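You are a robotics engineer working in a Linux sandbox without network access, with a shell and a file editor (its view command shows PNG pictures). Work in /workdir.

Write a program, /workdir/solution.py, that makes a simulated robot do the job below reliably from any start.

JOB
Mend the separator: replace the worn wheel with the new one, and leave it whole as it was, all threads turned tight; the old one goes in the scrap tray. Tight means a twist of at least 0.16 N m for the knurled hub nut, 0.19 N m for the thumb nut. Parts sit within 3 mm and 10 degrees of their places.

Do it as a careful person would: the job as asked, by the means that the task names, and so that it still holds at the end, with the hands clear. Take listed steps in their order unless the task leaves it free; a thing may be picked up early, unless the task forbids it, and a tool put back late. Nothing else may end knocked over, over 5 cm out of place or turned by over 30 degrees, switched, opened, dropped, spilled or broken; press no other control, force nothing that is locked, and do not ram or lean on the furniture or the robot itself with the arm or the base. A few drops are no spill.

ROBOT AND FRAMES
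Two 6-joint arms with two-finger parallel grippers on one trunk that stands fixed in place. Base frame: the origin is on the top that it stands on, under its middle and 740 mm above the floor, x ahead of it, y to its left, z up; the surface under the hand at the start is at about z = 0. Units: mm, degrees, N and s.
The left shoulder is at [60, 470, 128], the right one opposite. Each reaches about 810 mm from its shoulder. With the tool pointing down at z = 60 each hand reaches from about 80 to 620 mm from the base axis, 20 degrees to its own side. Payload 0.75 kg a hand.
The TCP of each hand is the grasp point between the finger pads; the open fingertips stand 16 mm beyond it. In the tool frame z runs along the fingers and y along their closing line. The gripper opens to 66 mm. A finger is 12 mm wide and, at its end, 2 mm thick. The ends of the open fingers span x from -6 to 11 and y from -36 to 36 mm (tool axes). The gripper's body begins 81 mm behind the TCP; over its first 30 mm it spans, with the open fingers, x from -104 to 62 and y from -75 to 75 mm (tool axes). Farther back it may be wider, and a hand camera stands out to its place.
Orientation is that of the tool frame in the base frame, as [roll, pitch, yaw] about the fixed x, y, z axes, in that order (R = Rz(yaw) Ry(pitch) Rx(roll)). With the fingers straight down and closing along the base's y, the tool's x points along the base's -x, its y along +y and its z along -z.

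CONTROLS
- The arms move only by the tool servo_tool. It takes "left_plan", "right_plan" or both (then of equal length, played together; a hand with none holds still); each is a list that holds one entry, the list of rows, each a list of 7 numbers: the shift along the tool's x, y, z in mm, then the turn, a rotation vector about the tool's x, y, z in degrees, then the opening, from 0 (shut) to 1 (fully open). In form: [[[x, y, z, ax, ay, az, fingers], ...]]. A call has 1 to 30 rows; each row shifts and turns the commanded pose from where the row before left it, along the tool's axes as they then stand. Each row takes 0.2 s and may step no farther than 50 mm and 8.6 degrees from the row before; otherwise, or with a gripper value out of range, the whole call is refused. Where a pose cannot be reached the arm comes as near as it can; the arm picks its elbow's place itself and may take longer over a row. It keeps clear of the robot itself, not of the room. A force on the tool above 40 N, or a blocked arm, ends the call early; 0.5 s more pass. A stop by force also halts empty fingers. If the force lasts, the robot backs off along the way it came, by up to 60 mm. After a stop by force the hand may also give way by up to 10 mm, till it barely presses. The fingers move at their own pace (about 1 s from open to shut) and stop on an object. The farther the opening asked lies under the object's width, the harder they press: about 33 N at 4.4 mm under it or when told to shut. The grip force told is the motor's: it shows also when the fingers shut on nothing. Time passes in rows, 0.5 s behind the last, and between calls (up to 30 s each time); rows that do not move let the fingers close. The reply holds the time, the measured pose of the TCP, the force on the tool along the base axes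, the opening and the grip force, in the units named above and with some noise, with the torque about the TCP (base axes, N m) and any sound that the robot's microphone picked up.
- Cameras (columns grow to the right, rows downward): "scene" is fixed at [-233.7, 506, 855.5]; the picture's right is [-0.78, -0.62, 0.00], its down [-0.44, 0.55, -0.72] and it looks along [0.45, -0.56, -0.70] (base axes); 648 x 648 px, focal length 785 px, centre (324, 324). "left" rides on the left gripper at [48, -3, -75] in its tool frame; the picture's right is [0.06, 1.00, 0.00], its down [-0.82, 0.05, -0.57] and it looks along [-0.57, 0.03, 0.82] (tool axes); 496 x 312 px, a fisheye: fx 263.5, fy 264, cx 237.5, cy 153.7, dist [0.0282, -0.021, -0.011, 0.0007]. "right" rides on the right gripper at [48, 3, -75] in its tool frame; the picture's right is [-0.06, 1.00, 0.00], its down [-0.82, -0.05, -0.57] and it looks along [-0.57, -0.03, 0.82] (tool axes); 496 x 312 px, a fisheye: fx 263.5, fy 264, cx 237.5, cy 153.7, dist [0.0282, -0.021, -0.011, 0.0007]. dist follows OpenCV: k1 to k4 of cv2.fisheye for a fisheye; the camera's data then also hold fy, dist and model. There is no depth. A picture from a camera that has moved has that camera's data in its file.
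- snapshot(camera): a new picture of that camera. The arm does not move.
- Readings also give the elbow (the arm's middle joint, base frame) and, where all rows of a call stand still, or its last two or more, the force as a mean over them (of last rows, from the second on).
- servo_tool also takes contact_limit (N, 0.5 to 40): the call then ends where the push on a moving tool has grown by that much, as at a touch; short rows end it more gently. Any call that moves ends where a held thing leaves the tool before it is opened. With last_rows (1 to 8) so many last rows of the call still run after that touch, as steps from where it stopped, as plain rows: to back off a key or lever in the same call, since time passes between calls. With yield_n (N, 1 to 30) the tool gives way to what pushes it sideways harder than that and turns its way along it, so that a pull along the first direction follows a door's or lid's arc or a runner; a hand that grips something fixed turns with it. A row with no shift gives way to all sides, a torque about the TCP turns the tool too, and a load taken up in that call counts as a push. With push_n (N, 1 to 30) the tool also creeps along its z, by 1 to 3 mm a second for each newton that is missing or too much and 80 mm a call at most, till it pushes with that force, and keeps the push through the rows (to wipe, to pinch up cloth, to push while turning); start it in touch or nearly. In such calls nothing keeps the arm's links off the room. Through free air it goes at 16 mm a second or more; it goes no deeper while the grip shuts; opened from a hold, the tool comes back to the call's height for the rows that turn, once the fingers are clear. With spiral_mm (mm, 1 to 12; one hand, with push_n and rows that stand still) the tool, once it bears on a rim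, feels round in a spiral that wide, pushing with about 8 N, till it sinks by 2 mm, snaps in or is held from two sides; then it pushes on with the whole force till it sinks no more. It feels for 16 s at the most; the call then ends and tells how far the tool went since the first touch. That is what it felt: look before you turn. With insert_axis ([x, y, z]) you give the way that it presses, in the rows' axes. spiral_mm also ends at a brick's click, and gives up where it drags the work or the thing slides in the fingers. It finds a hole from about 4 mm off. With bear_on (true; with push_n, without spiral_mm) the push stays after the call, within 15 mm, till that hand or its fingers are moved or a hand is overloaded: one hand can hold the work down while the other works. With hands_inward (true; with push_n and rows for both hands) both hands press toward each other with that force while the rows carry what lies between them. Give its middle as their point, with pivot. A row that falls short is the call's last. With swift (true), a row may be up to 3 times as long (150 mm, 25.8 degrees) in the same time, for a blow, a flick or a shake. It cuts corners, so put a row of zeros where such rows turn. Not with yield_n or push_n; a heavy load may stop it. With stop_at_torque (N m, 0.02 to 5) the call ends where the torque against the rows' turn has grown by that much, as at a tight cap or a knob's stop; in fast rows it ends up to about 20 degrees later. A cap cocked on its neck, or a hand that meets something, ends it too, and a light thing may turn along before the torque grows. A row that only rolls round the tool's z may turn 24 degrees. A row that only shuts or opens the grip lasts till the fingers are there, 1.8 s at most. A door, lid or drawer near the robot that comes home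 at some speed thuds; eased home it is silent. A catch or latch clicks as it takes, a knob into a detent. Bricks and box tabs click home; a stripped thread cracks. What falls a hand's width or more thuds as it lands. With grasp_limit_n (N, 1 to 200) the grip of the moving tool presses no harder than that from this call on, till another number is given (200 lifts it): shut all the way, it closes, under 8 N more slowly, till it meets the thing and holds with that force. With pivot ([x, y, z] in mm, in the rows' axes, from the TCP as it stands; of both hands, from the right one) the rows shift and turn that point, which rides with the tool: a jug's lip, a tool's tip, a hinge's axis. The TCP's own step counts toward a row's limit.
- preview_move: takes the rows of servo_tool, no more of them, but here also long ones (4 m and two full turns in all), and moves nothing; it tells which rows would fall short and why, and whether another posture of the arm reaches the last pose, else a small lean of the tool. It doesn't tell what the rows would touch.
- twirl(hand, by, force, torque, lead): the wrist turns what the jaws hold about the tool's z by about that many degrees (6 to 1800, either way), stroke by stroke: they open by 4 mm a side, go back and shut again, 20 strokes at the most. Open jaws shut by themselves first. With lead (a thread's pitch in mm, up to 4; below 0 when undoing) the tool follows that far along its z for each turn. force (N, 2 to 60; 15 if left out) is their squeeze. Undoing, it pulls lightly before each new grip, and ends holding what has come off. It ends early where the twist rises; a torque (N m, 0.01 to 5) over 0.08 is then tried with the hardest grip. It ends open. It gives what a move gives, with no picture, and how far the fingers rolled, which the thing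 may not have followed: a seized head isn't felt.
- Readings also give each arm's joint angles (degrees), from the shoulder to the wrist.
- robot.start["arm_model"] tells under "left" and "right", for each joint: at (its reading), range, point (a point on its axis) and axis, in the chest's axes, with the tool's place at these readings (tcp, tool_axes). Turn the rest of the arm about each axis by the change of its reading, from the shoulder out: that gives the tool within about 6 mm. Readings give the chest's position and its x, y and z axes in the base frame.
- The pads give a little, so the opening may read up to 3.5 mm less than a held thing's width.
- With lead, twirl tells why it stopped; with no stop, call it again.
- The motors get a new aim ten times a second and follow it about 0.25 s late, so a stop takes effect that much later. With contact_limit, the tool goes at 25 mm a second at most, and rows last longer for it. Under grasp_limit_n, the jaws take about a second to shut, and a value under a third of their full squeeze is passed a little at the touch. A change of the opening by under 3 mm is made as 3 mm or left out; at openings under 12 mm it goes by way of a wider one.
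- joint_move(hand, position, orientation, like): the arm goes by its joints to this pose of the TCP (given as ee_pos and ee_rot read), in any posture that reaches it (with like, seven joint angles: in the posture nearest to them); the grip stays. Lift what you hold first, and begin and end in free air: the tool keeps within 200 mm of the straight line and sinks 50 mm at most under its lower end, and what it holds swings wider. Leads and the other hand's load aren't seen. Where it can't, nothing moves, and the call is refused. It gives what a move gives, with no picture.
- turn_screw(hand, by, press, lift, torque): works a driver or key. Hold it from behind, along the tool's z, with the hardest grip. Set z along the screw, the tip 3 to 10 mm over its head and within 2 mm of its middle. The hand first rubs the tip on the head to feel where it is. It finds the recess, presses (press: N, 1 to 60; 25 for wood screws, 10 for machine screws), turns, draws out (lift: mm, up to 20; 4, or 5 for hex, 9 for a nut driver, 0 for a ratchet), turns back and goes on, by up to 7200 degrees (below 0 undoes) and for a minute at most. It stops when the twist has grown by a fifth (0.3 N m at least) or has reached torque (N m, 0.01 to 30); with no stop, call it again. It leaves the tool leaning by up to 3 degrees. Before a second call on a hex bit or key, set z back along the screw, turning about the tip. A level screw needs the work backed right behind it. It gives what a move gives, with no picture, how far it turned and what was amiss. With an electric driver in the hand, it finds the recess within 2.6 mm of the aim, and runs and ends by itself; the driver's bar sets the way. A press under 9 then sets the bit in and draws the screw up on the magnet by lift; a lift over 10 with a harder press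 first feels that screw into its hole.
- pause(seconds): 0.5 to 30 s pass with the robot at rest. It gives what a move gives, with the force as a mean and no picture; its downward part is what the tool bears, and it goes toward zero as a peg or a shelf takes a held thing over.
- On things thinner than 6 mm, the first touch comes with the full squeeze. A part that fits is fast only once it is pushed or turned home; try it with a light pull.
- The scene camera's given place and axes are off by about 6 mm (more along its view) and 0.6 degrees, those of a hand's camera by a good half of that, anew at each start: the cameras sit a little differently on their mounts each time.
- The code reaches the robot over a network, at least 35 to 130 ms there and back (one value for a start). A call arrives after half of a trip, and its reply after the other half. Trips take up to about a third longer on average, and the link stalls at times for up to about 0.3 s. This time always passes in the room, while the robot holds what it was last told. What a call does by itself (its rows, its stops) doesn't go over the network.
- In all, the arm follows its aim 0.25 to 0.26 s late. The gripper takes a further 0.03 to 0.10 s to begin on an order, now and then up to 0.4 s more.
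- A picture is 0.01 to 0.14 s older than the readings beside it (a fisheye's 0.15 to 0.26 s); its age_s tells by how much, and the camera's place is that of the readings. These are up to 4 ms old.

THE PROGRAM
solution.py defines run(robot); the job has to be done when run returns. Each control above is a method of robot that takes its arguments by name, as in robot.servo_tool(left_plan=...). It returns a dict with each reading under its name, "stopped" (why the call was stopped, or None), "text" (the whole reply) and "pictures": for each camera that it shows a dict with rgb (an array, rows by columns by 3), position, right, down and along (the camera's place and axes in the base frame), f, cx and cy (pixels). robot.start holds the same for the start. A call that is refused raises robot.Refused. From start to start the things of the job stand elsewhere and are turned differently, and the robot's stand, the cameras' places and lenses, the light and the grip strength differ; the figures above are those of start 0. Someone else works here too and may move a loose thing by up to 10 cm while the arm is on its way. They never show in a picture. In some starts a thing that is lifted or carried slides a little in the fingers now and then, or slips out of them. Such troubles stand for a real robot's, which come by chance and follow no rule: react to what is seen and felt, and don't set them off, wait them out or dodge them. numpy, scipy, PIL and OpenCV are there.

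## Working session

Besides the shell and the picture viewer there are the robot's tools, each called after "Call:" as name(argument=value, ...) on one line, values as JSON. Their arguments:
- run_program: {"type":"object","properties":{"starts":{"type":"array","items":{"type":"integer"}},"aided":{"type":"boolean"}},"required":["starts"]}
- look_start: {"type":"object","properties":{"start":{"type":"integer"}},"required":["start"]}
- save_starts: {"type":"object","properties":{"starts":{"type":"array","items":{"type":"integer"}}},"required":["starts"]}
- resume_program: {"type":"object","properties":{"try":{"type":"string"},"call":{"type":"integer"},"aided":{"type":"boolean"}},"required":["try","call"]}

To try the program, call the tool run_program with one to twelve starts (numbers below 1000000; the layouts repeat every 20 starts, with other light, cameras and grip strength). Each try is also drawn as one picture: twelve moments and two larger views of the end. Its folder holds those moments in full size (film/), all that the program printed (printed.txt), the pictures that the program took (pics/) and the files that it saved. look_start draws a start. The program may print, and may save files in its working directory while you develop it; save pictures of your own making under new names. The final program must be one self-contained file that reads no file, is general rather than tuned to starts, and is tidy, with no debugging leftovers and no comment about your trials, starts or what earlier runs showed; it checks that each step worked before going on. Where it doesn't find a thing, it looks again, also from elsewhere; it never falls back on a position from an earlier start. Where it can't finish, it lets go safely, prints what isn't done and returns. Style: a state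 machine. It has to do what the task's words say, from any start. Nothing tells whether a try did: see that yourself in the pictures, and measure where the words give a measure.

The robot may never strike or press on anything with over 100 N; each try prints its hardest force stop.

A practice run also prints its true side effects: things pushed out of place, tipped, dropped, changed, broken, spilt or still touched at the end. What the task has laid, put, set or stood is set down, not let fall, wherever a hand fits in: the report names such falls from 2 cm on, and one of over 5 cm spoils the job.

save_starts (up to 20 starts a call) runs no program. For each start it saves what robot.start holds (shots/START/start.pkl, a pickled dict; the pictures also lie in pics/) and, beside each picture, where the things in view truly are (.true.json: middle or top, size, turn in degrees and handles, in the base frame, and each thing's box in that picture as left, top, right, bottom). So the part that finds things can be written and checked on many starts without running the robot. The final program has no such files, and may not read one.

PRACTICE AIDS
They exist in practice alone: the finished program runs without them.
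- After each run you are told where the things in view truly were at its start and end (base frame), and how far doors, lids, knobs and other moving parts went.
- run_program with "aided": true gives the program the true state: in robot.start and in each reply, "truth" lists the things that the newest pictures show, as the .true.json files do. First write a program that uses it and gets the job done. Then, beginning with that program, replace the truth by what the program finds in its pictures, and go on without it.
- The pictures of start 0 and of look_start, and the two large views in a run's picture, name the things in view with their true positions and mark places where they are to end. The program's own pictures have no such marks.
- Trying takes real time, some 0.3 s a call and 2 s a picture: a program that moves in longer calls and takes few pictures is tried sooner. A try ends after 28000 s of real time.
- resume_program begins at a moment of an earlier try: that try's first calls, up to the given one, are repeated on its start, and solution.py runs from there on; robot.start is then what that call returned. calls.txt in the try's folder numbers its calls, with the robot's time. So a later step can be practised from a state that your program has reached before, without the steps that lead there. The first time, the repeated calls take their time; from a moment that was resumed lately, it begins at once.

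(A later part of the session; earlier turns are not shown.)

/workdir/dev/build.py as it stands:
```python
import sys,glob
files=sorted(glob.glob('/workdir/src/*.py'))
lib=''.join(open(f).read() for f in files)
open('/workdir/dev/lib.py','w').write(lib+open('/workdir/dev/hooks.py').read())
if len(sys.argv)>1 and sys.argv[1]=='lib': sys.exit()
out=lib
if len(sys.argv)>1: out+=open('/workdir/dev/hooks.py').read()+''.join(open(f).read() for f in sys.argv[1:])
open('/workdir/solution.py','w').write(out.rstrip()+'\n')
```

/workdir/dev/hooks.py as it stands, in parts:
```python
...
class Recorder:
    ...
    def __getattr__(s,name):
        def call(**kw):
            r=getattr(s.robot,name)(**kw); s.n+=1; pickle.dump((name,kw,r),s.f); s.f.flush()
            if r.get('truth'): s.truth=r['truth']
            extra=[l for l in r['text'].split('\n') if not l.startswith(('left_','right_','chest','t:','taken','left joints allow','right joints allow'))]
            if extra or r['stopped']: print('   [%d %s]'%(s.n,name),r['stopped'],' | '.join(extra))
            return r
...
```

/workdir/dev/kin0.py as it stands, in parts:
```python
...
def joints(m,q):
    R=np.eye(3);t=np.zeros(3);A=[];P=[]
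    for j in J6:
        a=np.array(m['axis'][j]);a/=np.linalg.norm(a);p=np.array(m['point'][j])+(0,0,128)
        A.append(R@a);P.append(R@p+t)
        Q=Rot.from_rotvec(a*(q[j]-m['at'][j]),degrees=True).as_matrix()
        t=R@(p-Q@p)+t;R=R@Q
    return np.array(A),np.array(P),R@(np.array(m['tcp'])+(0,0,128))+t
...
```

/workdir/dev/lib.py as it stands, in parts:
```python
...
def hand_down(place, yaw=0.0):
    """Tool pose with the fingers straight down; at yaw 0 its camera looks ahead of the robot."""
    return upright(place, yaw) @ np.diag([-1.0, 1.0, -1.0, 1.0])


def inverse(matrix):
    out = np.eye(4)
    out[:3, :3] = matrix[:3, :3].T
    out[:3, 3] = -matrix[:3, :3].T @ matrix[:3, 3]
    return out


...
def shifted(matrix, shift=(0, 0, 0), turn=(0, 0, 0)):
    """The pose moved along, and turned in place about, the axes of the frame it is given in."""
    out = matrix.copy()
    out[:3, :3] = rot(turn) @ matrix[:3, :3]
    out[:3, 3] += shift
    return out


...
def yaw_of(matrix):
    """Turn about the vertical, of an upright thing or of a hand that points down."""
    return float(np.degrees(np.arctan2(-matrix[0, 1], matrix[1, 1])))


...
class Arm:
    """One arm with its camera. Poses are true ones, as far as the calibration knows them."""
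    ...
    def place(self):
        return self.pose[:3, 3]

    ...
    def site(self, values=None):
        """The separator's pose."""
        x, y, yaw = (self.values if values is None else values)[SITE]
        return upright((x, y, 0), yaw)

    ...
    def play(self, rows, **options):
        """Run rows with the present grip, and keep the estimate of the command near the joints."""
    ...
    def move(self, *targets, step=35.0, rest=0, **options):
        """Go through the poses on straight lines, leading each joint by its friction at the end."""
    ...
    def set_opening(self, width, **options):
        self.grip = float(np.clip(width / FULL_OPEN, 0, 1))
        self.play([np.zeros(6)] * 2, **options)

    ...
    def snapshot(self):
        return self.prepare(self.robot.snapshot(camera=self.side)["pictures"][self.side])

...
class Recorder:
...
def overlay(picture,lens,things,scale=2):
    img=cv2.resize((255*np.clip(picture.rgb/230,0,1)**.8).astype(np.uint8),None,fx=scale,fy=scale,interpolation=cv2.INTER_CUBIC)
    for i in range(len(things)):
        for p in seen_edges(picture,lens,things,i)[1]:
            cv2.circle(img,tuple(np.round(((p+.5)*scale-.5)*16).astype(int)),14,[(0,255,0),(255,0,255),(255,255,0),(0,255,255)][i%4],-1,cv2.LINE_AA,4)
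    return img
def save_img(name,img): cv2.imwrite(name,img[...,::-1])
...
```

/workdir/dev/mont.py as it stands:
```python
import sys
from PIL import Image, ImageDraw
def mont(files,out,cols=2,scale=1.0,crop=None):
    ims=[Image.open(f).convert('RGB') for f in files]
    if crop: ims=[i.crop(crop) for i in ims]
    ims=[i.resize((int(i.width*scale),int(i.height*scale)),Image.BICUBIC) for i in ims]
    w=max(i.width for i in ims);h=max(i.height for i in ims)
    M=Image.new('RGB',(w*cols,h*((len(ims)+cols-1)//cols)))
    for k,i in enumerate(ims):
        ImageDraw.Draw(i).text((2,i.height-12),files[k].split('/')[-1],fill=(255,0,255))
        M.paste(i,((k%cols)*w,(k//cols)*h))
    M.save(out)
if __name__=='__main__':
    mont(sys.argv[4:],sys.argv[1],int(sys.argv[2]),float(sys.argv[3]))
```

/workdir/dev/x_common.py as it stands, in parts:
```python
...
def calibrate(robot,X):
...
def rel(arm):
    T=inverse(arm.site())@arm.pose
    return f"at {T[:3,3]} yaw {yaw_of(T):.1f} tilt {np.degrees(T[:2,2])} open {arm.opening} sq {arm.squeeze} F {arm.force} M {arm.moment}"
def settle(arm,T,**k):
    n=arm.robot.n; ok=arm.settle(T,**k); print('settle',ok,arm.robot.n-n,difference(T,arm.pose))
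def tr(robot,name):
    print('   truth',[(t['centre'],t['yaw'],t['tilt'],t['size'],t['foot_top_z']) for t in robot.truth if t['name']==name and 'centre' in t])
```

```bash
cd /workdir && cat >> dev/x_common.py <<'E'
def roll(arm,by,per=20,**o):
    n=max(1,int(np.ceil(abs(by)/per))); arm.command=arm.command.copy(); arm.command[5]+=by
    arm.play([[0,0,0,0,0,-by/n]]*n,**o)
def dump(arm,name):
    pickle.dump((arm.values,arm.covariance,arm.command,arm.grip,arm.joints,arm.robot.n,arm.robot.start if not hasattr(arm,'st0') else arm.st0),open(name+'.pkl','wb')); print('DUMP',name,arm.robot.n)
def load(robot,path):
    v,c,cmd,g,j,n,st=pickle.load(open(path,'rb'))
    now=robot.start; robot.start=st; arm=Arm(robot,'left'); arm.st0=st; robot.start=now
    arm.values,arm.covariance,arm.command,arm.grip,arm.joints=v,c,cmd,g,j; robot.n=n
    arm.play([np.zeros(6)]); return arm
def shot(arm,name):
    p=arm.snapshot(); pickle.dump((p,arm.values,arm.covariance,arm.joints,arm.opening,arm.robot.truth),open('shot_'+name+'.pkl','wb'))
    save_img('shot_'+name+'.png',overlay(p,None,[])); return p
E
cat > dev/x2.py <<'E'
def run(robot):
    robot=Recorder(robot)
    X=[t for t in robot.start['truth'] if t['name']=='wheel guard'][0]['centre'][0]
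    arm=calibrate(robot,X); S=arm.site()
    def at(x,y,z,yaw=0): return S@hand_down((x,y,z),yaw)
    def yaw(): return yaw_of(inverse(S)@arm.pose)
    def put(x,y,z,yw,width,name):
        arm.move(shifted(arm.pose,(0,0,190-arm.place[2])),at(x,y,190,yw),at(x,y,z+15,yw)); settle(arm,at(x,y,z+8,yw),within=2,height=2)
        for dz in (4,2,0,-2,-4):
            arm.move(at(x,y,z+dz,yw),step=3,rest=2); print('down',dz,rel(arm))
            if arm.place[2]>z+dz+1.5: break
        shot(arm,name+'_down')
        arm.set_opening(width); arm.move(at(x,y,z+50,yw),rest=1); shot(arm,name+'_put'); arm.move(at(x,y,190,yw))
    for y,spot in ((52,(20,130)),(-52,(-40,130))):
        arm.grip=38/66
        arm.move(at(0,y,170)); settle(arm,at(0,y,158)); z0=139.5
        settle(arm,at(0,y,z0)); turned=0
        for k in range(12):
            arm.set_opening(36); roll(arm,-165-arm.joints[5],per=24)
            settle(arm,at(0,y,z0+min(turned/360,6.0),yaw()),within=1.2); arm.set_opening(0); z1=arm.place[2]
            roll(arm,330,per=24); turned+=330; print('rolled',turned,rel(arm))
            if turned<1900: continue
            z1=arm.place[2]
            arm.move(at(0,y,z1+5,yaw()),step=3,rest=1); print('pull',rel(arm))
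            if arm.place[2]>z1+2.5: break
            arm.move(at(0,y,z1+.5,yaw()),step=3)
        arm.move(shifted(arm.pose,(0,0,25)),step=10); roll(arm,-yaw())
        put(*spot,22.5,0,40,'nut%d'%y); tr(robot,'thumb nut')
    dump(arm,'d_nuts')
    for i,(off,z,yw) in enumerate([((-35,0),185,0),((-10,0),175,0),((-10,45),170,0),((0,20),175,-90)]):
        arm.move(at(*off,z,yw),rest=2); shot(arm,'guard%d'%i)
    arm.grip=32/66; arm.move(at(0,0,170)); settle(arm,at(0,0,160)); settle(arm,at(0,0,143.5)); arm.set_opening(0); print('guard',rel(arm)); shot(arm,'guard_grip')
    for dz in (3,6,10,16):
        arm.move(at(0,0,143.5+dz),step=3,rest=1); print('lift',dz,rel(arm))
    shot(arm,'guard_up'); tr(robot,'wheel guard')
    put(-130,90,31.5,0,34,'guard'); tr(robot,'wheel guard')
    arm.grip=1
    for i,(off,z,yw) in enumerate([((-45,0),185,0),((-80,0),140,0),((-20,0),150,0),((0,-25),160,90),((0,25),160,-90),((0,0),135,90),((0,0),135,-90)]):
        arm.move(at(*off,z,yw),rest=2); shot(arm,'hub%d'%i); print(robot.truth)
        if i in(2,4): arm.grip=44/66
        if i==5: arm.move(at(0,0,165,90),at(0,0,165,0),at(0,0,165,-90))
    dump(arm,'d_guard')
E
python3 dev/build.py dev/x_common.py dev/x2.py
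```

```text
(no output)
```

Call:
run_program(starts=[0], aided=true)

```text
start 0: the program crashed; ended at 115 s after 71 calls; force stops 3, the hardest at 47 N; side effects: sep nut1 is still touched; picture: runs/007_start0/film.png
truly, at the start (base frame, mm): new wheel middle [160.0, -38.0, 11.0], turned -178.0 degrees; spacer collar middle [280.0, 60.0, 78.0], turned -90.0 degrees; wheel guard middle [280.0, 60.0, 125.0], turned -90.0 degrees; thumb nut middle [280.0, 112.0, 125.0], turned -90.0 degrees; thumb nut middle [280.0, 8.0, 125.0], turned -90.0 degrees; worn wheel middle [280.0, 60.0, 61.0], turned -90.0 degrees; scrap tray top [290.0, 320.0, 3.0], turned -90.0 degrees; scrap tray middle [290.0, 320.0, 15.0], turned -90.0 degrees; leaflet middle [493.0, 24.0, 133.0], turned -87.0 degrees
truly, at the end (base frame, mm): new wheel middle [160.0, -38.0, 11.0], turned -178.0 degrees; spacer collar middle [280.0, 60.0, 78.0], turned -90.0 degrees; wheel guard middle [280.0, 60.0, 125.0], turned -90.0 degrees; thumb nut middle [304.0, 183.0, 28.0], turned -48.0 degrees; thumb nut middle [280.0, 8.0, 125.0], turned -90.0 degrees; worn wheel middle [280.0, 60.0, 61.0], turned -90.0 degrees; scrap tray top [290.0, 320.0, 3.0], turned -90.0 degrees; scrap tray middle [290.0, 320.0, 15.0], turned -90.0 degrees; leaflet middle [493.0, 24.0, 133.0], turned -87.0 degrees
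4.1 sq 33.0 F [ 0.5 -0.1 -2. ] M [-0.03  0.    0.04]
   [64 servo_tool] stopped in row 2 (left hand): the force on the tool passed its limit at 47 N (the readings are from after the stop); the commanded pose is now the measured one stops so far: 1, the hardest at 47 N | stopped in row 2 (left hand): the force on the tool passed its limit at 47 N (the readings are from after the stop); the commanded pose is now the measured one
   [65 servo_tool] None stops so far: 1, the hardest at 47 N
   [66 servo_tool] None stops so far: 1, the hardest at 47 N
   [67 servo_tool] stopped in row 2 (left hand): the force on the tool passed its limit at 41 N (the readings are from after the stop); the commanded pose is now the measured one stops so far: 2, the hardest at 47 N | stopped in row 2 (left hand): the force on the tool passed its limit at 41 N (the readings are from after the stop); the commanded pose is now the measured one
   [68 servo_tool] None stops so far: 2, the hardest at 47 N
   [69 servo_tool] None stops so far: 2, the hardest at 47 N
settle False 8 [ -2.63   6.53 -11.21   1.84   1.16   0.24]
   [70 servo_tool] stopped in row 5 (left hand): the force on the tool passed its limit at 41 N (the readings are from after the stop); the commanded pose is now the measured one stops so far: 3, the hardest at 47 N | stopped in row 5 (left hand): the force on the tool passed its limit at 41 N (the readings are from after the stop); the commanded pose is now the measured one
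down 4 at [ 22.76 123.45  42.1 ] yaw -0.3 tilt [ 1.14 -1.87] open 24.1 sq 33.1 F [-0.9  0.9  2.4] M [-0.23  0.01 -0.02]
Traceback (most recent call last):
  File "solution.py", line 779, in run
    put(*spot,22.5,0,40,'nut%d'%y); tr(robot,'thumb nut')
    ~~~^^^^^^^^^^^^^^^^^^^^^^^^^^^
  File "solution.py", line 763, in put
    shot(arm,name+'_down')
    ~~~~^^^^^^^^^^^^^^^^^^
  File "solution.py", line 750, in shot
    p=arm.snapshot(); pickle.dump((p,arm.values,arm.covariance,arm.joints,arm.opening,arm.robot.truth),open('shot_'+name+'.pkl','wb'))
                      ~~~~~~~~~~~^^^^^^^^^^^^^^^^^^^^^^^^^^^^^^^^^^^^^^^^^^^^^^^^^^^^^^^^^^^^^^^^^^^^^^^^^^^^^^^^^^^^^^^^^^^^^^^^^^^^^
_pickle.PicklingError: Can't pickle <class '<run_path>.Picture'>: import of module '<run_path>' failed
```

```bash
cd /workdir && head -30 runs/007_start0/printed.txt | cut -c1-200; ls runs/007_start0/pics runs/007_start0/film
```

```text
fingers True
cal 0 [-0. -0. -0.  0. -0. -0.] [0.9, 1.0, 1.0, 1.0, 0.0, 0.0, 0.0]
cal 1 [ 0.24 -0.   -0.01  0.02  0.06 -0.01] [0.9, 1.0, 1.0, 0.9, 1.0, 0.0, 0.0]
cal 2 [-0.    0.13  0.06  0.04 -0.01 -0.01] [0.9, 0.9, 1.0, 1.0, 1.0, 0.0, 0.0]
cal 3 [ 0.01 -0.04  0.23 -0.04  0.07  0.05] [1.0, 1.0, 1.0, 1.0, 1.0, 0.0, 0.0]
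cal 4 [ 0.16 -0.16 -0.15 -0.   -0.03 -0.01] [0.9, 1.0, 1.0, 0.9, 1.0, 0.0, 0.0]
[  0.06   0.48  -0.28  -1.93   1.2    0.42   0.03   0.09  -0.24   0.04  -0.18   3.31   0.63  -3.61   0.34   0.43   0.39   0.69   0.62  -0.97 281.7   62.99   0.65]
settle True 3 [ 0.39  0.52  0.52  0.19 -0.03  0.1 ]
settle True 7 [-0.25 -0.25 -0.09 -0.08  0.06  0.03]
settle True 0 [-0.57 -0.6  -0.52 -0.13  0.21  0.  ]
rolled 330 at [ -0.43  51.61 140.99] yaw 105.8 tilt [ 0.25 -0.11] open 24.1 sq 32.6 F [ 0.  -2.8 -0.1] M [ 0.06 -0.16 -0.04]
settle True 0 [-0.27 -0.9  -1.   -0.05  0.32  0.  ]
rolled 660 at [ -0.53  52.11 142.37] yaw 106.2 tilt [ 0.33 -0.21] open 24.1 sq 32.8 F [-1.1 -1.1  0.6] M [ 0.03 -0.18 -0.02]
settle True 1 [ 0.72 -0.91 -0.97  0.07  0.15  0.4 ]
rolled 990 at [ -0.62  52.73 142.9 ] yaw 106.4 tilt [-0.33  0.17] open 24.1 sq 32.7 F [-2.1  3.9  6.6] M [-0.04 -0.1  -0.04]
settle True 0 [ 0.15 -0.45 -0.81 -0.05 -0.32  0.  ]
rolled 1320 at [ -0.34  52.42 143.68] yaw 106.6 tilt [-0.3   0.06] open 24.1 sq 32.8 F [-2.1  1.8  5.2] M [-0.04 -0.03 -0.06]
settle True 0 [ 0.06 -0.43 -0.1  -0.08 -0.3   0.  ]
rolled 1650 at [ -0.34  51.62 143.75] yaw 106.5 tilt [-0.23 -0.14] open 24.1 sq 33.5 F [-1.   2.1  4.3] M [-0.08 -0.12 -0.02]
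settle True 0 [-0.45  0.69  0.82  0.23 -0.09 -0.  ]
rolled 1980 at [  0.14  51.12 143.95] yaw 106.7 tilt [-0.08 -0.32] open 24.1 sq 33.4 F [-2.   0.9  1.7] M [-0.04 -0.19 -0.02]
pull at [  0.07  51.08 144.19] yaw 107.2 tilt [ 0.22 -0.13] open 24.1 sq 33.5 F [  3.2  -6.1 -15.9] M [-0.28  0.1  -0.03]
settle True 5 [ 0.22 -0.29  0.01  0.01 -0.06  0.07]
rolled 2310 at [ -0.81  52.03 145.4 ] yaw 107.1 tilt [-0.07  0.09] open 24.1 sq 32.6 F [-0.4  0.5  0.1] M [ 0.04 -0.02  0.  ]
pull at [  0.31  53.32 149.75] yaw 107.8 tilt [0.06 0.42] open 24.1 sq 33.0 F [ 0.5 -0.1 -2. ] M [-0.03  0.    0.04]
   [64 servo_tool] stopped in row 2 (left hand): the force on the tool passed its limit at 47 N (the readings are from after the stop); the commanded pose is now the measured one stops so far: 1, the 
   [65 servo_tool] None stops so far: 1, the hardest at 47 N
   [66 servo_tool] None stops so far: 1, the hardest at 47 N
   [67 servo_tool] stopped in row 2 (left hand): the force on the tool passed its limit at 41 N (the readings are from after the stop); the commanded pose is now the measured one stops so far: 2, the 
   [68 servo_tool] None stops so far: 2, the hardest at 47 N
runs/007_start0/film:
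00_0s.png
01_15s.png
02_20s.png
03_34s.png
04_48s.png
05_53s.png
06_67s.png
07_73s.png
08_89s.png
09_100s.png
10_106s.png
11_115s.png

runs/007_start0/pics:
000_left.json
000_left.png
000_right.json
000_right.png
000_scene.json
000_scene.png
002_left.json
002_left.png
004_left.json
004_left.png
007_left.json
007_left.png
009_left.json
009_left.png
012_left.json
012_left.png
088_left.json
088_left.png
```

View /workdir/runs/007_start0/film.png

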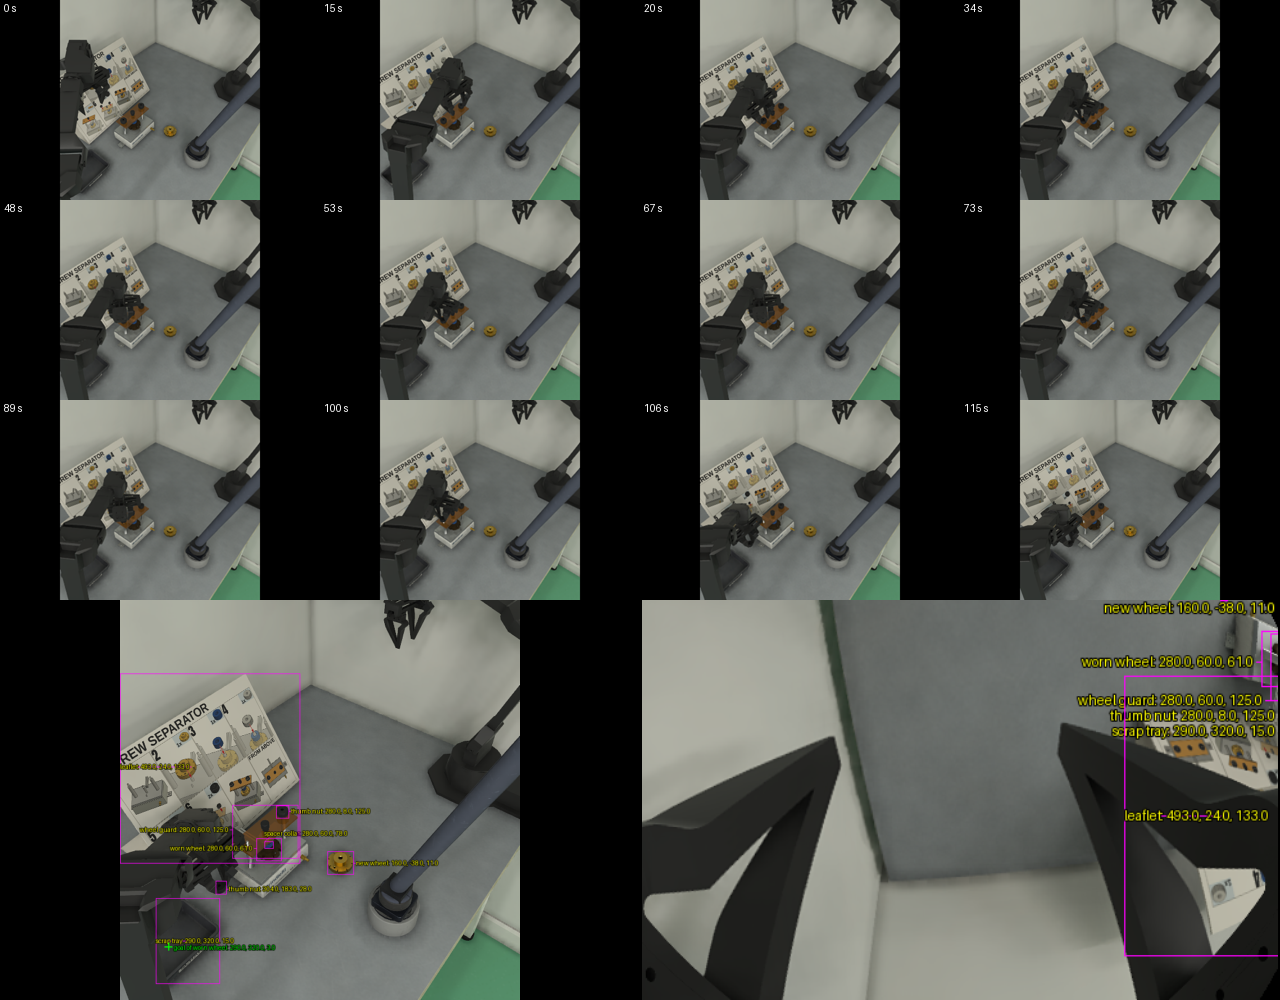

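```bash
cd /workdir && sed -i "s/p=arm.snapshot(); pickle.dump((p,arm.values/d=arm.robot.snapshot(camera=arm.side)['pictures'][arm.side]; p=arm.prepare(d); pickle.dump((d,arm.values/" dev/x_common.py && sed -i "s/((52,(20,130)),(-52,(-40,130)))/((52,(-100,180)),(-52,(-100,240)))/; s/put(-130,90,31.5/put(-165,80,31.5/" dev/x2.py && sed -i "s/'taken','left joints allow'/'taken','stops so far','left joints allow'/; s/print('   \[%d %s\]'%(s.n,name),r\['stopped'\],' | '.join(extra))/print('   [%d %s]'%(s.n,name),(r['stopped'] or ' | '.join(extra))[:110])/" dev/hooks.py && python3 dev/build.py dev/x_common.py dev/x2.py
```

```text
(no output)
```

Call:
run_program(starts=[0], aided=true)

```text
start 0: the program ran to its end; ended at 304 s after 200 calls; force stops 0; side effects: none; picture: runs/008_start0/film.png
truly, at the start (base frame, mm): new wheel middle [160.0, -38.0, 11.0], turned -178.0 degrees; spacer collar middle [280.0, 60.0, 78.0], turned -90.0 degrees; wheel guard middle [280.0, 60.0, 125.0], turned -90.0 degrees; thumb nut middle [280.0, 112.0, 125.0], turned -90.0 degrees; thumb nut middle [280.0, 8.0, 125.0], turned -90.0 degrees; worn wheel middle [280.0, 60.0, 61.0], turned -90.0 degrees; scrap tray top [290.0, 320.0, 3.0], turned -90.0 degrees; scrap tray middle [290.0, 320.0, 15.0], turned -90.0 degrees; leaflet middle [493.0, 24.0, 133.0], turned -87.0 degrees
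truly, at the end (base frame, mm): new wheel middle [160.0, -38.0, 11.0], turned -178.0 degrees; spacer collar middle [280.0, 60.0, 78.0], turned -90.0 degrees; wheel guard middle [115.0, 139.0, 13.0], turned -90.0 degrees; knurled hub nut middle [280.0, 60.0, 91.0], turned -90.0 degrees; thumb nut middle [180.0, 238.0, 8.0], turned -47.0 degrees; thumb nut middle [182.0, 298.0, 8.0], turned -45.0 degrees; worn wheel middle [280.0, 60.0, 61.0], turned -90.0 degrees; leaflet middle [493.0, 24.0, 133.0], turned -87.0 degrees; scrap tray middle [290.0, 320.0, 15.0], turned -90.0 degrees
'centre': [280.0, 60.0, 78.0], 'size': [25.0, 25.0, 11.0], 'yaw': -90.0, 'tilt': 0, 'foot_top_z': [72.0, 83.0]}, {'name': 'wheel guard', 'centre': [115.0, 139.0, 13.0], 'size': [136.0, 56.0, 25.0], 'yaw': -90.0, 'tilt': 0, 'foot_top_z': [0.0, 25.0]}, {'name': 'knurled hub nut', 'centre': [280.0, 60.0, 91.0], 'size': [30.0, 30.0, 16.0], 'yaw': -90.0, 'tilt': 0, 'foot_top_z': [83.0, 99.0]}, {'name': 'thumb nut', 'centre': [180.0, 238.0, 8.0], 'size': [26.0, 26.0, 16.0], 'yaw': -47.0, 'tilt': 0, 'foot_top_z': [0.0, 16.0]}, {'name': 'thumb nut', 'centre': [182.0, 298.0, 8.0], 'size': [26.0, 26.0, 16.0], 'yaw': -45.0, 'tilt': 0, 'foot_top_z': [0.0, 16.0]}, {'name': 'worn wheel', 'centre': [280.0, 60.0, 61.0], 'size': [56.0, 56.0, 22.0], 'yaw': -90.0, 'tilt': 0, 'foot_top_z': [50.0, 72.0]}, {'name': 'scrap tray', 'top': [290.0, 320.0, 3.0], 'size': [120.0, 90.0], 'yaw': -90.0}, {'name': 'leaflet', 'centre': [493.0, 24.0, 133.0], 'size': [420.0, 193.0, 265.0], 'yaw': -87.0, 'tilt': 0, 'foot_top_z': [0.0, 265.0]}, {'name': 'scrap tray', 'centre': [290.0, 320.0, 15.0], 'size': [150.0, 120.0, 30.0], 'yaw': -90.0, 'tilt': 0, 'foot_top_z': [0.0, 30.0]}]
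[{'name': 'new wheel', 'centre': [160.0, -38.0, 11.0], 'size': [56.0, 56.0, 22.0], 'yaw': -178.0, 'tilt': 0, 'foot_top_z': [0.0, 22.0]}, {'name': 'spacer collar', 'centre': [280.0, 60.0, 78.0], 'size': [25.0, 25.0, 11.0], 'yaw': -90.0, 'tilt': 0, 'foot_top_z': [72.0, 83.0]}, {'name': 'wheel guard', 'centre': [115.0, 139.0, 13.0], 'size': [136.0, 56.0, 25.0], 'yaw': -90.0, 'tilt': 0, 'foot_top_z': [0.0, 25.0]}, {'name': 'knurled hub nut', 'centre': [280.0, 60.0, 91.0], 'size': [30.0, 30.0, 16.0], 'yaw': -90.0, 'tilt': 0, 'foot_top_z': [83.0, 99.0]}, {'name': 'thumb nut', 'centre': [180.0, 238.0, 8.0], 'size': [26.0, 26.0, 16.0], 'yaw': -47.0, 'tilt': 0, 'foot_top_z': [0.0, 16.0]}, {'name': 'thumb nut', 'centre': [182.0, 298.0, 8.0], 'size': [26.0, 26.0, 16.0], 'yaw': -45.0, 'tilt': 0, 'foot_top_z': [0.0, 16.0]}, {'name': 'worn wheel', 'centre': [280.0, 60.0, 61.0], 'size': [56.0, 56.0, 22.0], 'yaw': -90.0, 'tilt': 0, 'foot_top_z': [50.0, 72.0]}, {'name': 'scrap tray', 'top': [290.0, 320.0, 3.0], 'size': [120.0, 90.0], 'yaw': -90.0}, {'name': 'leaflet', 'centre': [493.0, 24.0, 133.0], 'size': [420.0, 193.0, 265.0], 'yaw': -87.0, 'tilt': 0, 'foot_top_z': [0.0, 265.0]}, {'name': 'scrap tray', 'centre': [290.0, 320.0, 15.0], 'size': [150.0, 120.0, 30.0], 'yaw': -90.0, 'tilt': 0, 'foot_top_z': [0.0, 30.0]}]
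DUMP d_guard 200
```

```bash
cd /workdir && grep -v "^\[{" runs/008_start0/printed.txt | sed -n '25,200p' | grep -v "^rolled\|^settle" | cut -c1-170; cd runs/008_start0; python3 ../../dev/mont.py /tmp/m.png 2 0.8 shot_hub0.png shot_hub1.png shot_hub2.png shot_hub3.png shot_hub4.png shot_hub5.png;  python3 ../../dev/mont.py /tmp/m2.png 2 0.8 shot_nut52_down.png shot_nut52_put.png shot_guard1.png shot_guard_grip.png shot_guard_up.png shot_guard_put.png
```

```text
pull at [ -1.    53.6  150.78] yaw 106.4 tilt [-0.28  0.34] open 24.1 sq 33.1 F [-1.4  1.9 -2. ] M [-0.02 -0.01 -0.03]
down 4 at [-99.99 179.53  26.24] yaw -0.0 tilt [ 0.17 -0.19] open 24.1 sq 33.0 F [ 0.1 -0.4  0.2] M [ 0.01  0.02 -0.01]
down 2 at [-99.83 179.55  24.01] yaw -0.1 tilt [ 0.08 -0.02] open 24.1 sq 32.8 F [-0.4 -0.2  0.5] M [0.04 0.01 0.01]
down 0 at [-100.51  178.93   22.95] yaw 0.1 tilt [-0.05 -0.43] open 24.1 sq 32.5 F [-0.4 -1.1  0.8] M [ 0.03 -0.02  0.02]
down -2 at [-100.58  179.03   22.68] yaw -0.1 tilt [ 0.01 -0.41] open 24.1 sq 33.2 F [-3.5  1.  15.1] M [0.05 0.12 0.04]
   truth [([180.0, 238.0, 8.0], -47.0, 0, [26.0, 26.0, 16.0], [0.0, 16.0]), ([280.0, 8.0, 125.0], -90.0, 0, [26.0, 26.0, 16.0], [117.0, 133.0])]
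pull at [ -0.47 -51.83 144.52] yaw 101.1 tilt [-0.18  0.48] open 24.1 sq 32.7 F [  0.4  -2.4 -11.9] M [-0.15 -0.19 -0.04]
pull at [ -0.98 -51.54 150.7 ] yaw 101.4 tilt [0.01 0.21] open 24.1 sq 32.9 F [-1.3  2.  -0.8] M [-0.03 -0.05  0.05]
down 4 at [-100.11  238.61   24.98] yaw -0.1 tilt [-0.17 -0.33] open 24.1 sq 33.4 F [ 0.6 -0.3  1. ] M [-0.01  0.01 -0.01]
down 2 at [-100.21  238.83   24.87] yaw -0.1 tilt [-0.18 -0.27] open 24.1 sq 33.0 F [ 0.3 -0.7 -0.6] M [-0.03 -0.03  0.01]
down 0 at [-98.82 239.57  22.47] yaw -0.3 tilt [ 0.34 -0.26] open 24.1 sq 32.9 F [ 0.2 -0.1  1. ] M [0.04 0.04 0.02]
down -2 at [-99.83 238.77  20.72] yaw 0.5 tilt [ 0.16 -0.67] open 24.1 sq 32.8 F [-0.1  0.8  4.8] M [ 0.02  0.02 -0.03]
down -4 at [-99.78 238.58  20.67] yaw 0.2 tilt [ 0.16 -0.35] open 24.1 sq 33.1 F [-2.9  2.1 12.8] M [0.05 0.12 0.  ]
   truth [([180.0, 238.0, 8.0], -47.0, 0, [26.0, 26.0, 16.0], [0.0, 16.0]), ([182.0, 298.0, 8.0], -45.0, 0, [26.0, 26.0, 16.0], [0.0, 16.0])]
DUMP d_nuts 147
guard at [  0.61  -0.61 144.33] yaw 0.1 tilt [ 0.04 -0.32] open 16.1 sq 32.7 F [0.2 1.7 1.1] M [0.1  0.03 0.  ]
lift 3 at [  0.43   0.63 146.15] yaw 0.1 tilt [-0.05  0.14] open 16.1 sq 33.0 F [-0.8  1.  -1.6] M [-0.05  0.   -0.03]
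lift 6 at [  0.04   0.51 149.47] yaw 0.2 tilt [-0.04  0.27] open 16.1 sq 33.1 F [ 0.3  0.  -1.7] M [ 0.04  0.01 -0.05]
lift 10 at [  0.15   0.42 151.78] yaw 0.2 tilt [-0.05  0.35] open 16.1 sq 33.1 F [ 0.4  0.  -2.6] M [-0.07 -0.04  0.01]
lift 16 at [ -0.57   0.79 159.14] yaw -0.0 tilt [-0.55  0.29] open 16.1 sq 32.5 F [ 1.1  0.1 -1.8] M [ 0.   -0.06  0.04]
   truth [([279.0, 61.0, 139.0], -90.0, 1, [136.0, 56.0, 25.0], [126.0, 153.0])]
down 4 at [-165.16   79.12   34.71] yaw 0.3 tilt [-0.04 -0.12] open 16.1 sq 33.0 F [0.  1.5 0. ] M [-0.01 -0.03  0.01]
down 2 at [-163.78   78.67   34.03] yaw -0.1 tilt [ 0.35 -0.4 ] open 16.1 sq 33.8 F [ 0.2  0.2 -0.2] M [0.06 0.02 0.  ]
down 0 at [-164.83   79.13   31.91] yaw -0.2 tilt [-0.03 -0.29] open 16.1 sq 32.6 F [-0.2 -1.8  4.4] M [ 0.13 -0.1  -0.02]
down -2 at [-164.83   79.13   31.91] yaw -0.2 tilt [-0.03 -0.29] open 16.1 sq 33.4 F [-1.1  1.5 13.8] M [0.24 0.03 0.02]
   truth [([115.0, 139.0, 13.0], -90.0, 0, [136.0, 56.0, 25.0], [0.0, 25.0])]
DUMP d_guard 200
```

View /tmp/m.png

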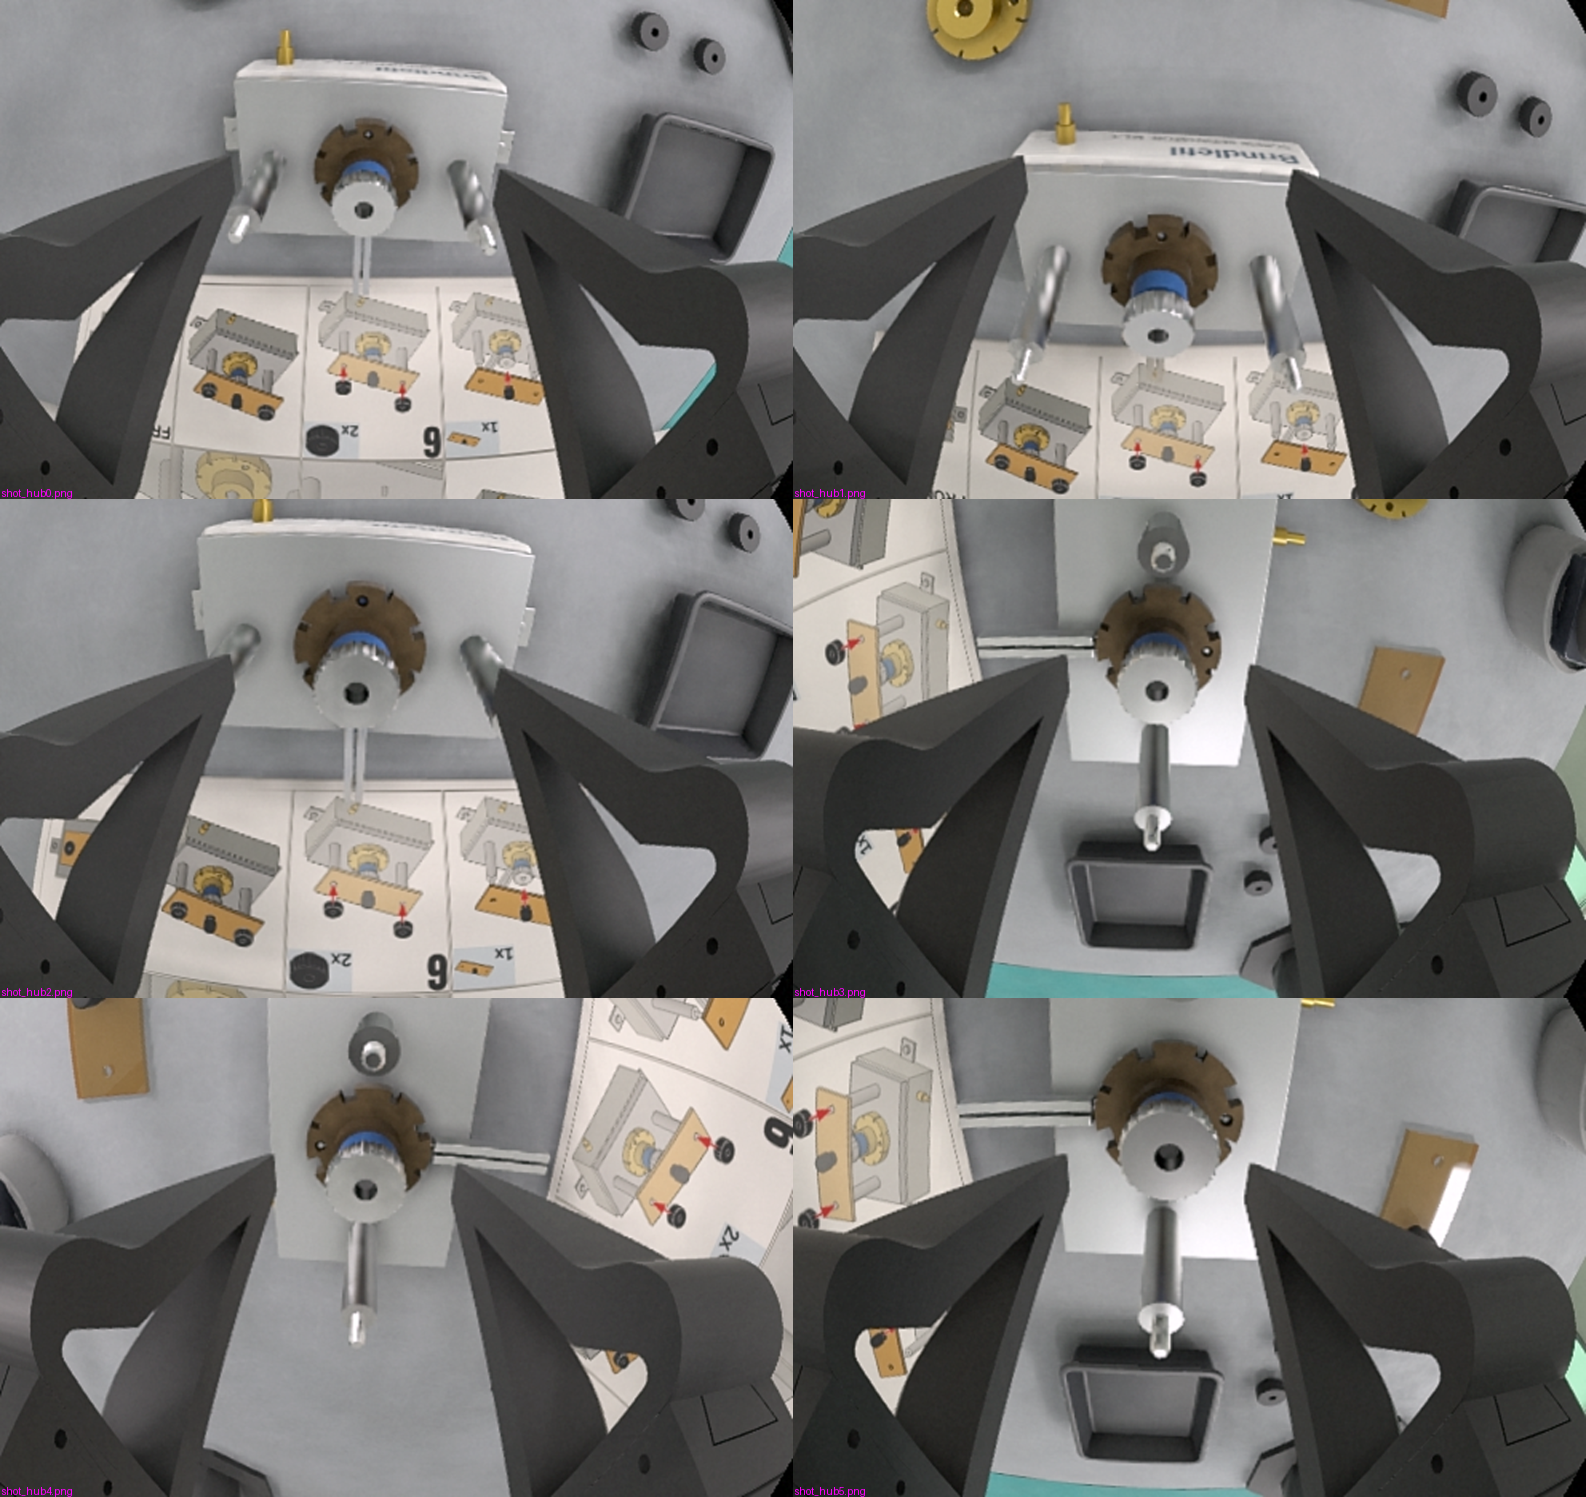

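View /tmp/m2.png

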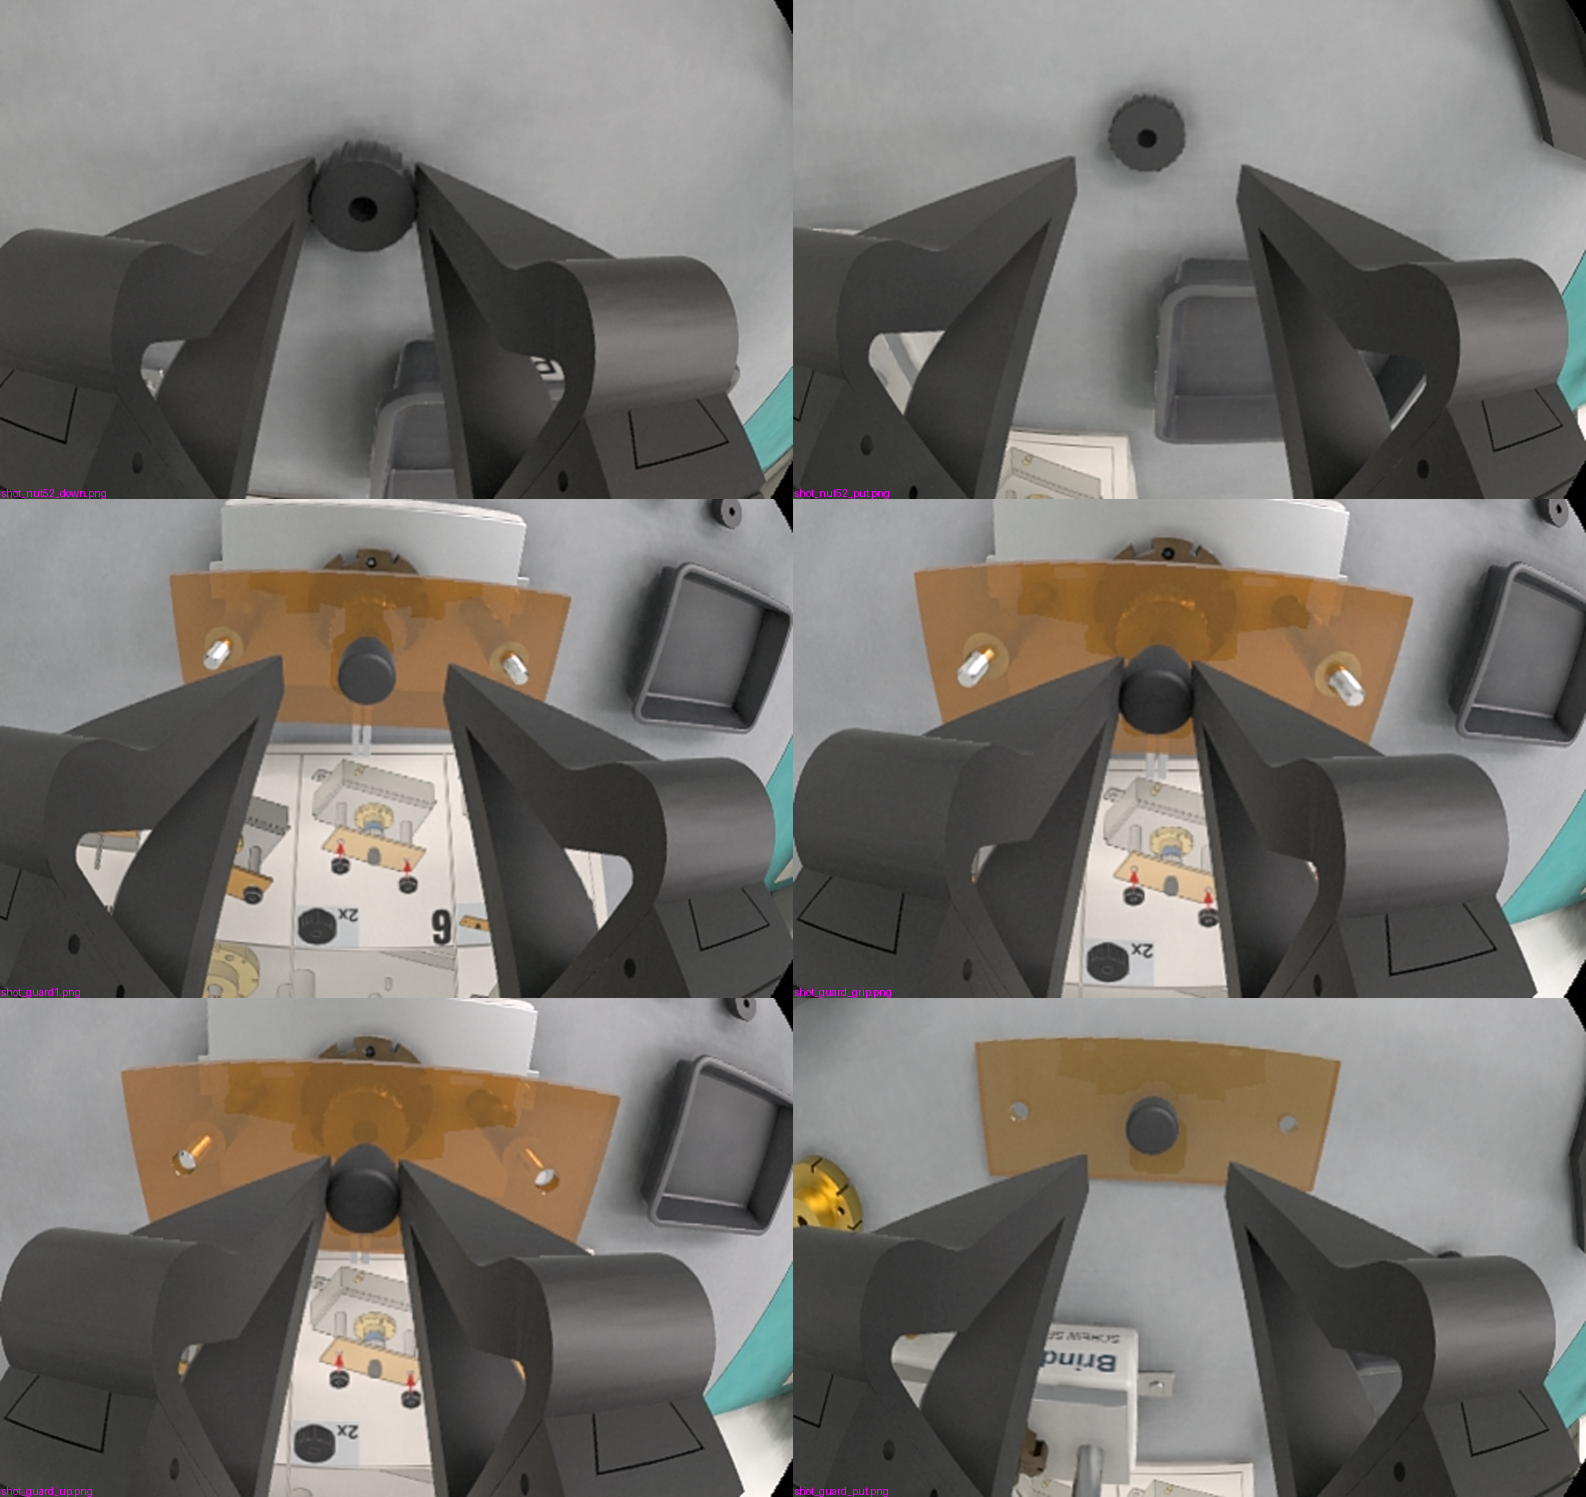

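```bash
cd /workdir && ls -l --time-style=full-iso runs/008_start0/*.p* runs/008_start0/*.txt | awk '{print $7,$9}' | sort | sed 's/\.[0-9]* / /' | grep -v "shot.*pkl"; for d in runs/003_*; do ls -l --time-style=full-iso $d/ | awk '{print $7,$9}' | sort | sed -n '2p;$p'; done; sed -n '14,34p' runs/008_start0/calls.txt | cut -c1-150; nproc; ps aux | head -20
```

```text
00:00:00 runs/008_start0/calls.txt
00:00:00 runs/008_start0/film.png
09:24:27 runs/008_start0/solution.py
09:28:26 runs/008_start0/shot_nut52_down.png
09:28:33 runs/008_start0/shot_nut52_put.png
09:32:12 runs/008_start0/shot_nut-52_down.png
09:32:19 runs/008_start0/shot_nut-52_put.png
09:32:21 runs/008_start0/d_nuts.pkl
09:32:26 runs/008_start0/shot_guard0.png
09:32:31 runs/008_start0/shot_guard1.png
09:32:35 runs/008_start0/shot_guard2.png
09:32:41 runs/008_start0/shot_guard3.png
09:33:04 runs/008_start0/shot_guard_grip.png
09:33:17 runs/008_start0/shot_guard_up.png
09:33:38 runs/008_start0/shot_guard_down.png
09:33:44 runs/008_start0/shot_guard_put.png
09:33:51 runs/008_start0/shot_hub0.png
09:33:55 runs/008_start0/shot_hub1.png
09:33:59 runs/008_start0/shot_hub2.png
09:34:06 runs/008_start0/shot_hub3.png
09:34:16 runs/008_start0/shot_hub4.png
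09:34:25 runs/008_start0/shot_hub5.png
09:34:36 runs/008_start0/log.pkl
09:34:36 runs/008_start0/shot_hub6.png
09:34:36 runs/008_start0/d_guard.pkl
09:34:36 runs/008_start0/printed.txt
00:00:00.000000000 calls.txt
08:25:35.368107466 film
00:00:00.000000000 calls.txt
08:25:34.164107424 film
00:00:00.000000000 calls.txt
08:25:34.248107427 film
14 18.8 s servo_tool
15 19.8 s servo_tool
16 20.8 s servo_tool
17 21.7 s servo_tool
18 22.7 s servo_tool
19 23.7 s servo_tool
20 24.7 s servo_tool
21 27.2 s servo_tool
22 28.4 s servo_tool
23 31.8 s servo_tool
24 33.0 s servo_tool
25 36.4 s servo_tool
26 38.0 s servo_tool
27 41.3 s servo_tool
28 42.5 s servo_tool
29 45.8 s servo_tool
30 46.8 s servo_tool
31 47.8 s servo_tool
32 49.0 s servo_tool
33 52.3 s servo_tool
34 53.5 s servo_tool
2
USER       PID %CPU %MEM    VSZ   RSS TTY      STAT START   TIME COMMAND
root         1  0.4  0.3  66812 12972 ?        S<Ll 08:13   0:20 /process_api --firecracker-init --addr 0.0.0.0:2024 --max-ws-buffer-size 32768 --block-local-connections --log-vsock-port 5002 --control-vsock-port 5001 --listen-vsock-port 2024 --tcp-readiness-only --auth-required
root         2  0.0  0.0      0     0 ?        S    08:13   0:00 [kthreadd]
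root         3  0.0  0.0      0     0 ?        S    08:13   0:00 [pool_workqueue_release]
root         4  0.0  0.0      0     0 ?        I<   08:13   0:00 [kworker/R-rcu_gp]
root         5  0.0  0.0      0     0 ?        I<   08:13   0:00 [kworker/R-sync_wq]
root         6  0.0  0.0      0     0 ?        I<   08:13   0:00 [kworker/R-kvfree_rcu_reclaim]
root         7  0.0  0.0      0     0 ?        I<   08:13   0:00 [kworker/R-slub_flushwq]
root         8  0.0  0.0      0     0 ?        I<   08:13   0:00 [kworker/R-netns]
root        10  0.0  0.0      0     0 ?        I<   08:13   0:00 [kworker/0:0H-kblockd]
root        13  0.0  0.0      0     0 ?        I<   08:13   0:00 [kworker/R-mm_percpu_wq]
root        14  0.0  0.0      0     0 ?        S    08:13   0:00 [ksoftirqd/0]
root        15  0.0  0.0      0     0 ?        I    08:13   0:00 [rcu_preempt]
root        16  0.0  0.0      0     0 ?        S    08:13   0:00 [rcu_exp_par_gp_kthread_worker/0]
root        17  0.0  0.0      0     0 ?        S    08:13   0:00 [rcu_exp_gp_kthread_worker]
root        18  0.0  0.0      0     0 ?        S    08:13   0:00 [migration/0]
root        19  0.0  0.0      0     0 ?        I<   08:13   0:00 [kworker/R-vmap_drain]
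root        20  0.0  0.0      0     0 ?        I<   08:13   0:00 [kworker/R-vmap_drain_helpers]
root        21  0.0  0.0      0     0 ?        S    08:13   0:00 [cpuhp/0]
root        22  0.0  0.0      0     0 ?        S    08:13   0:00 [cpuhp/1]
```

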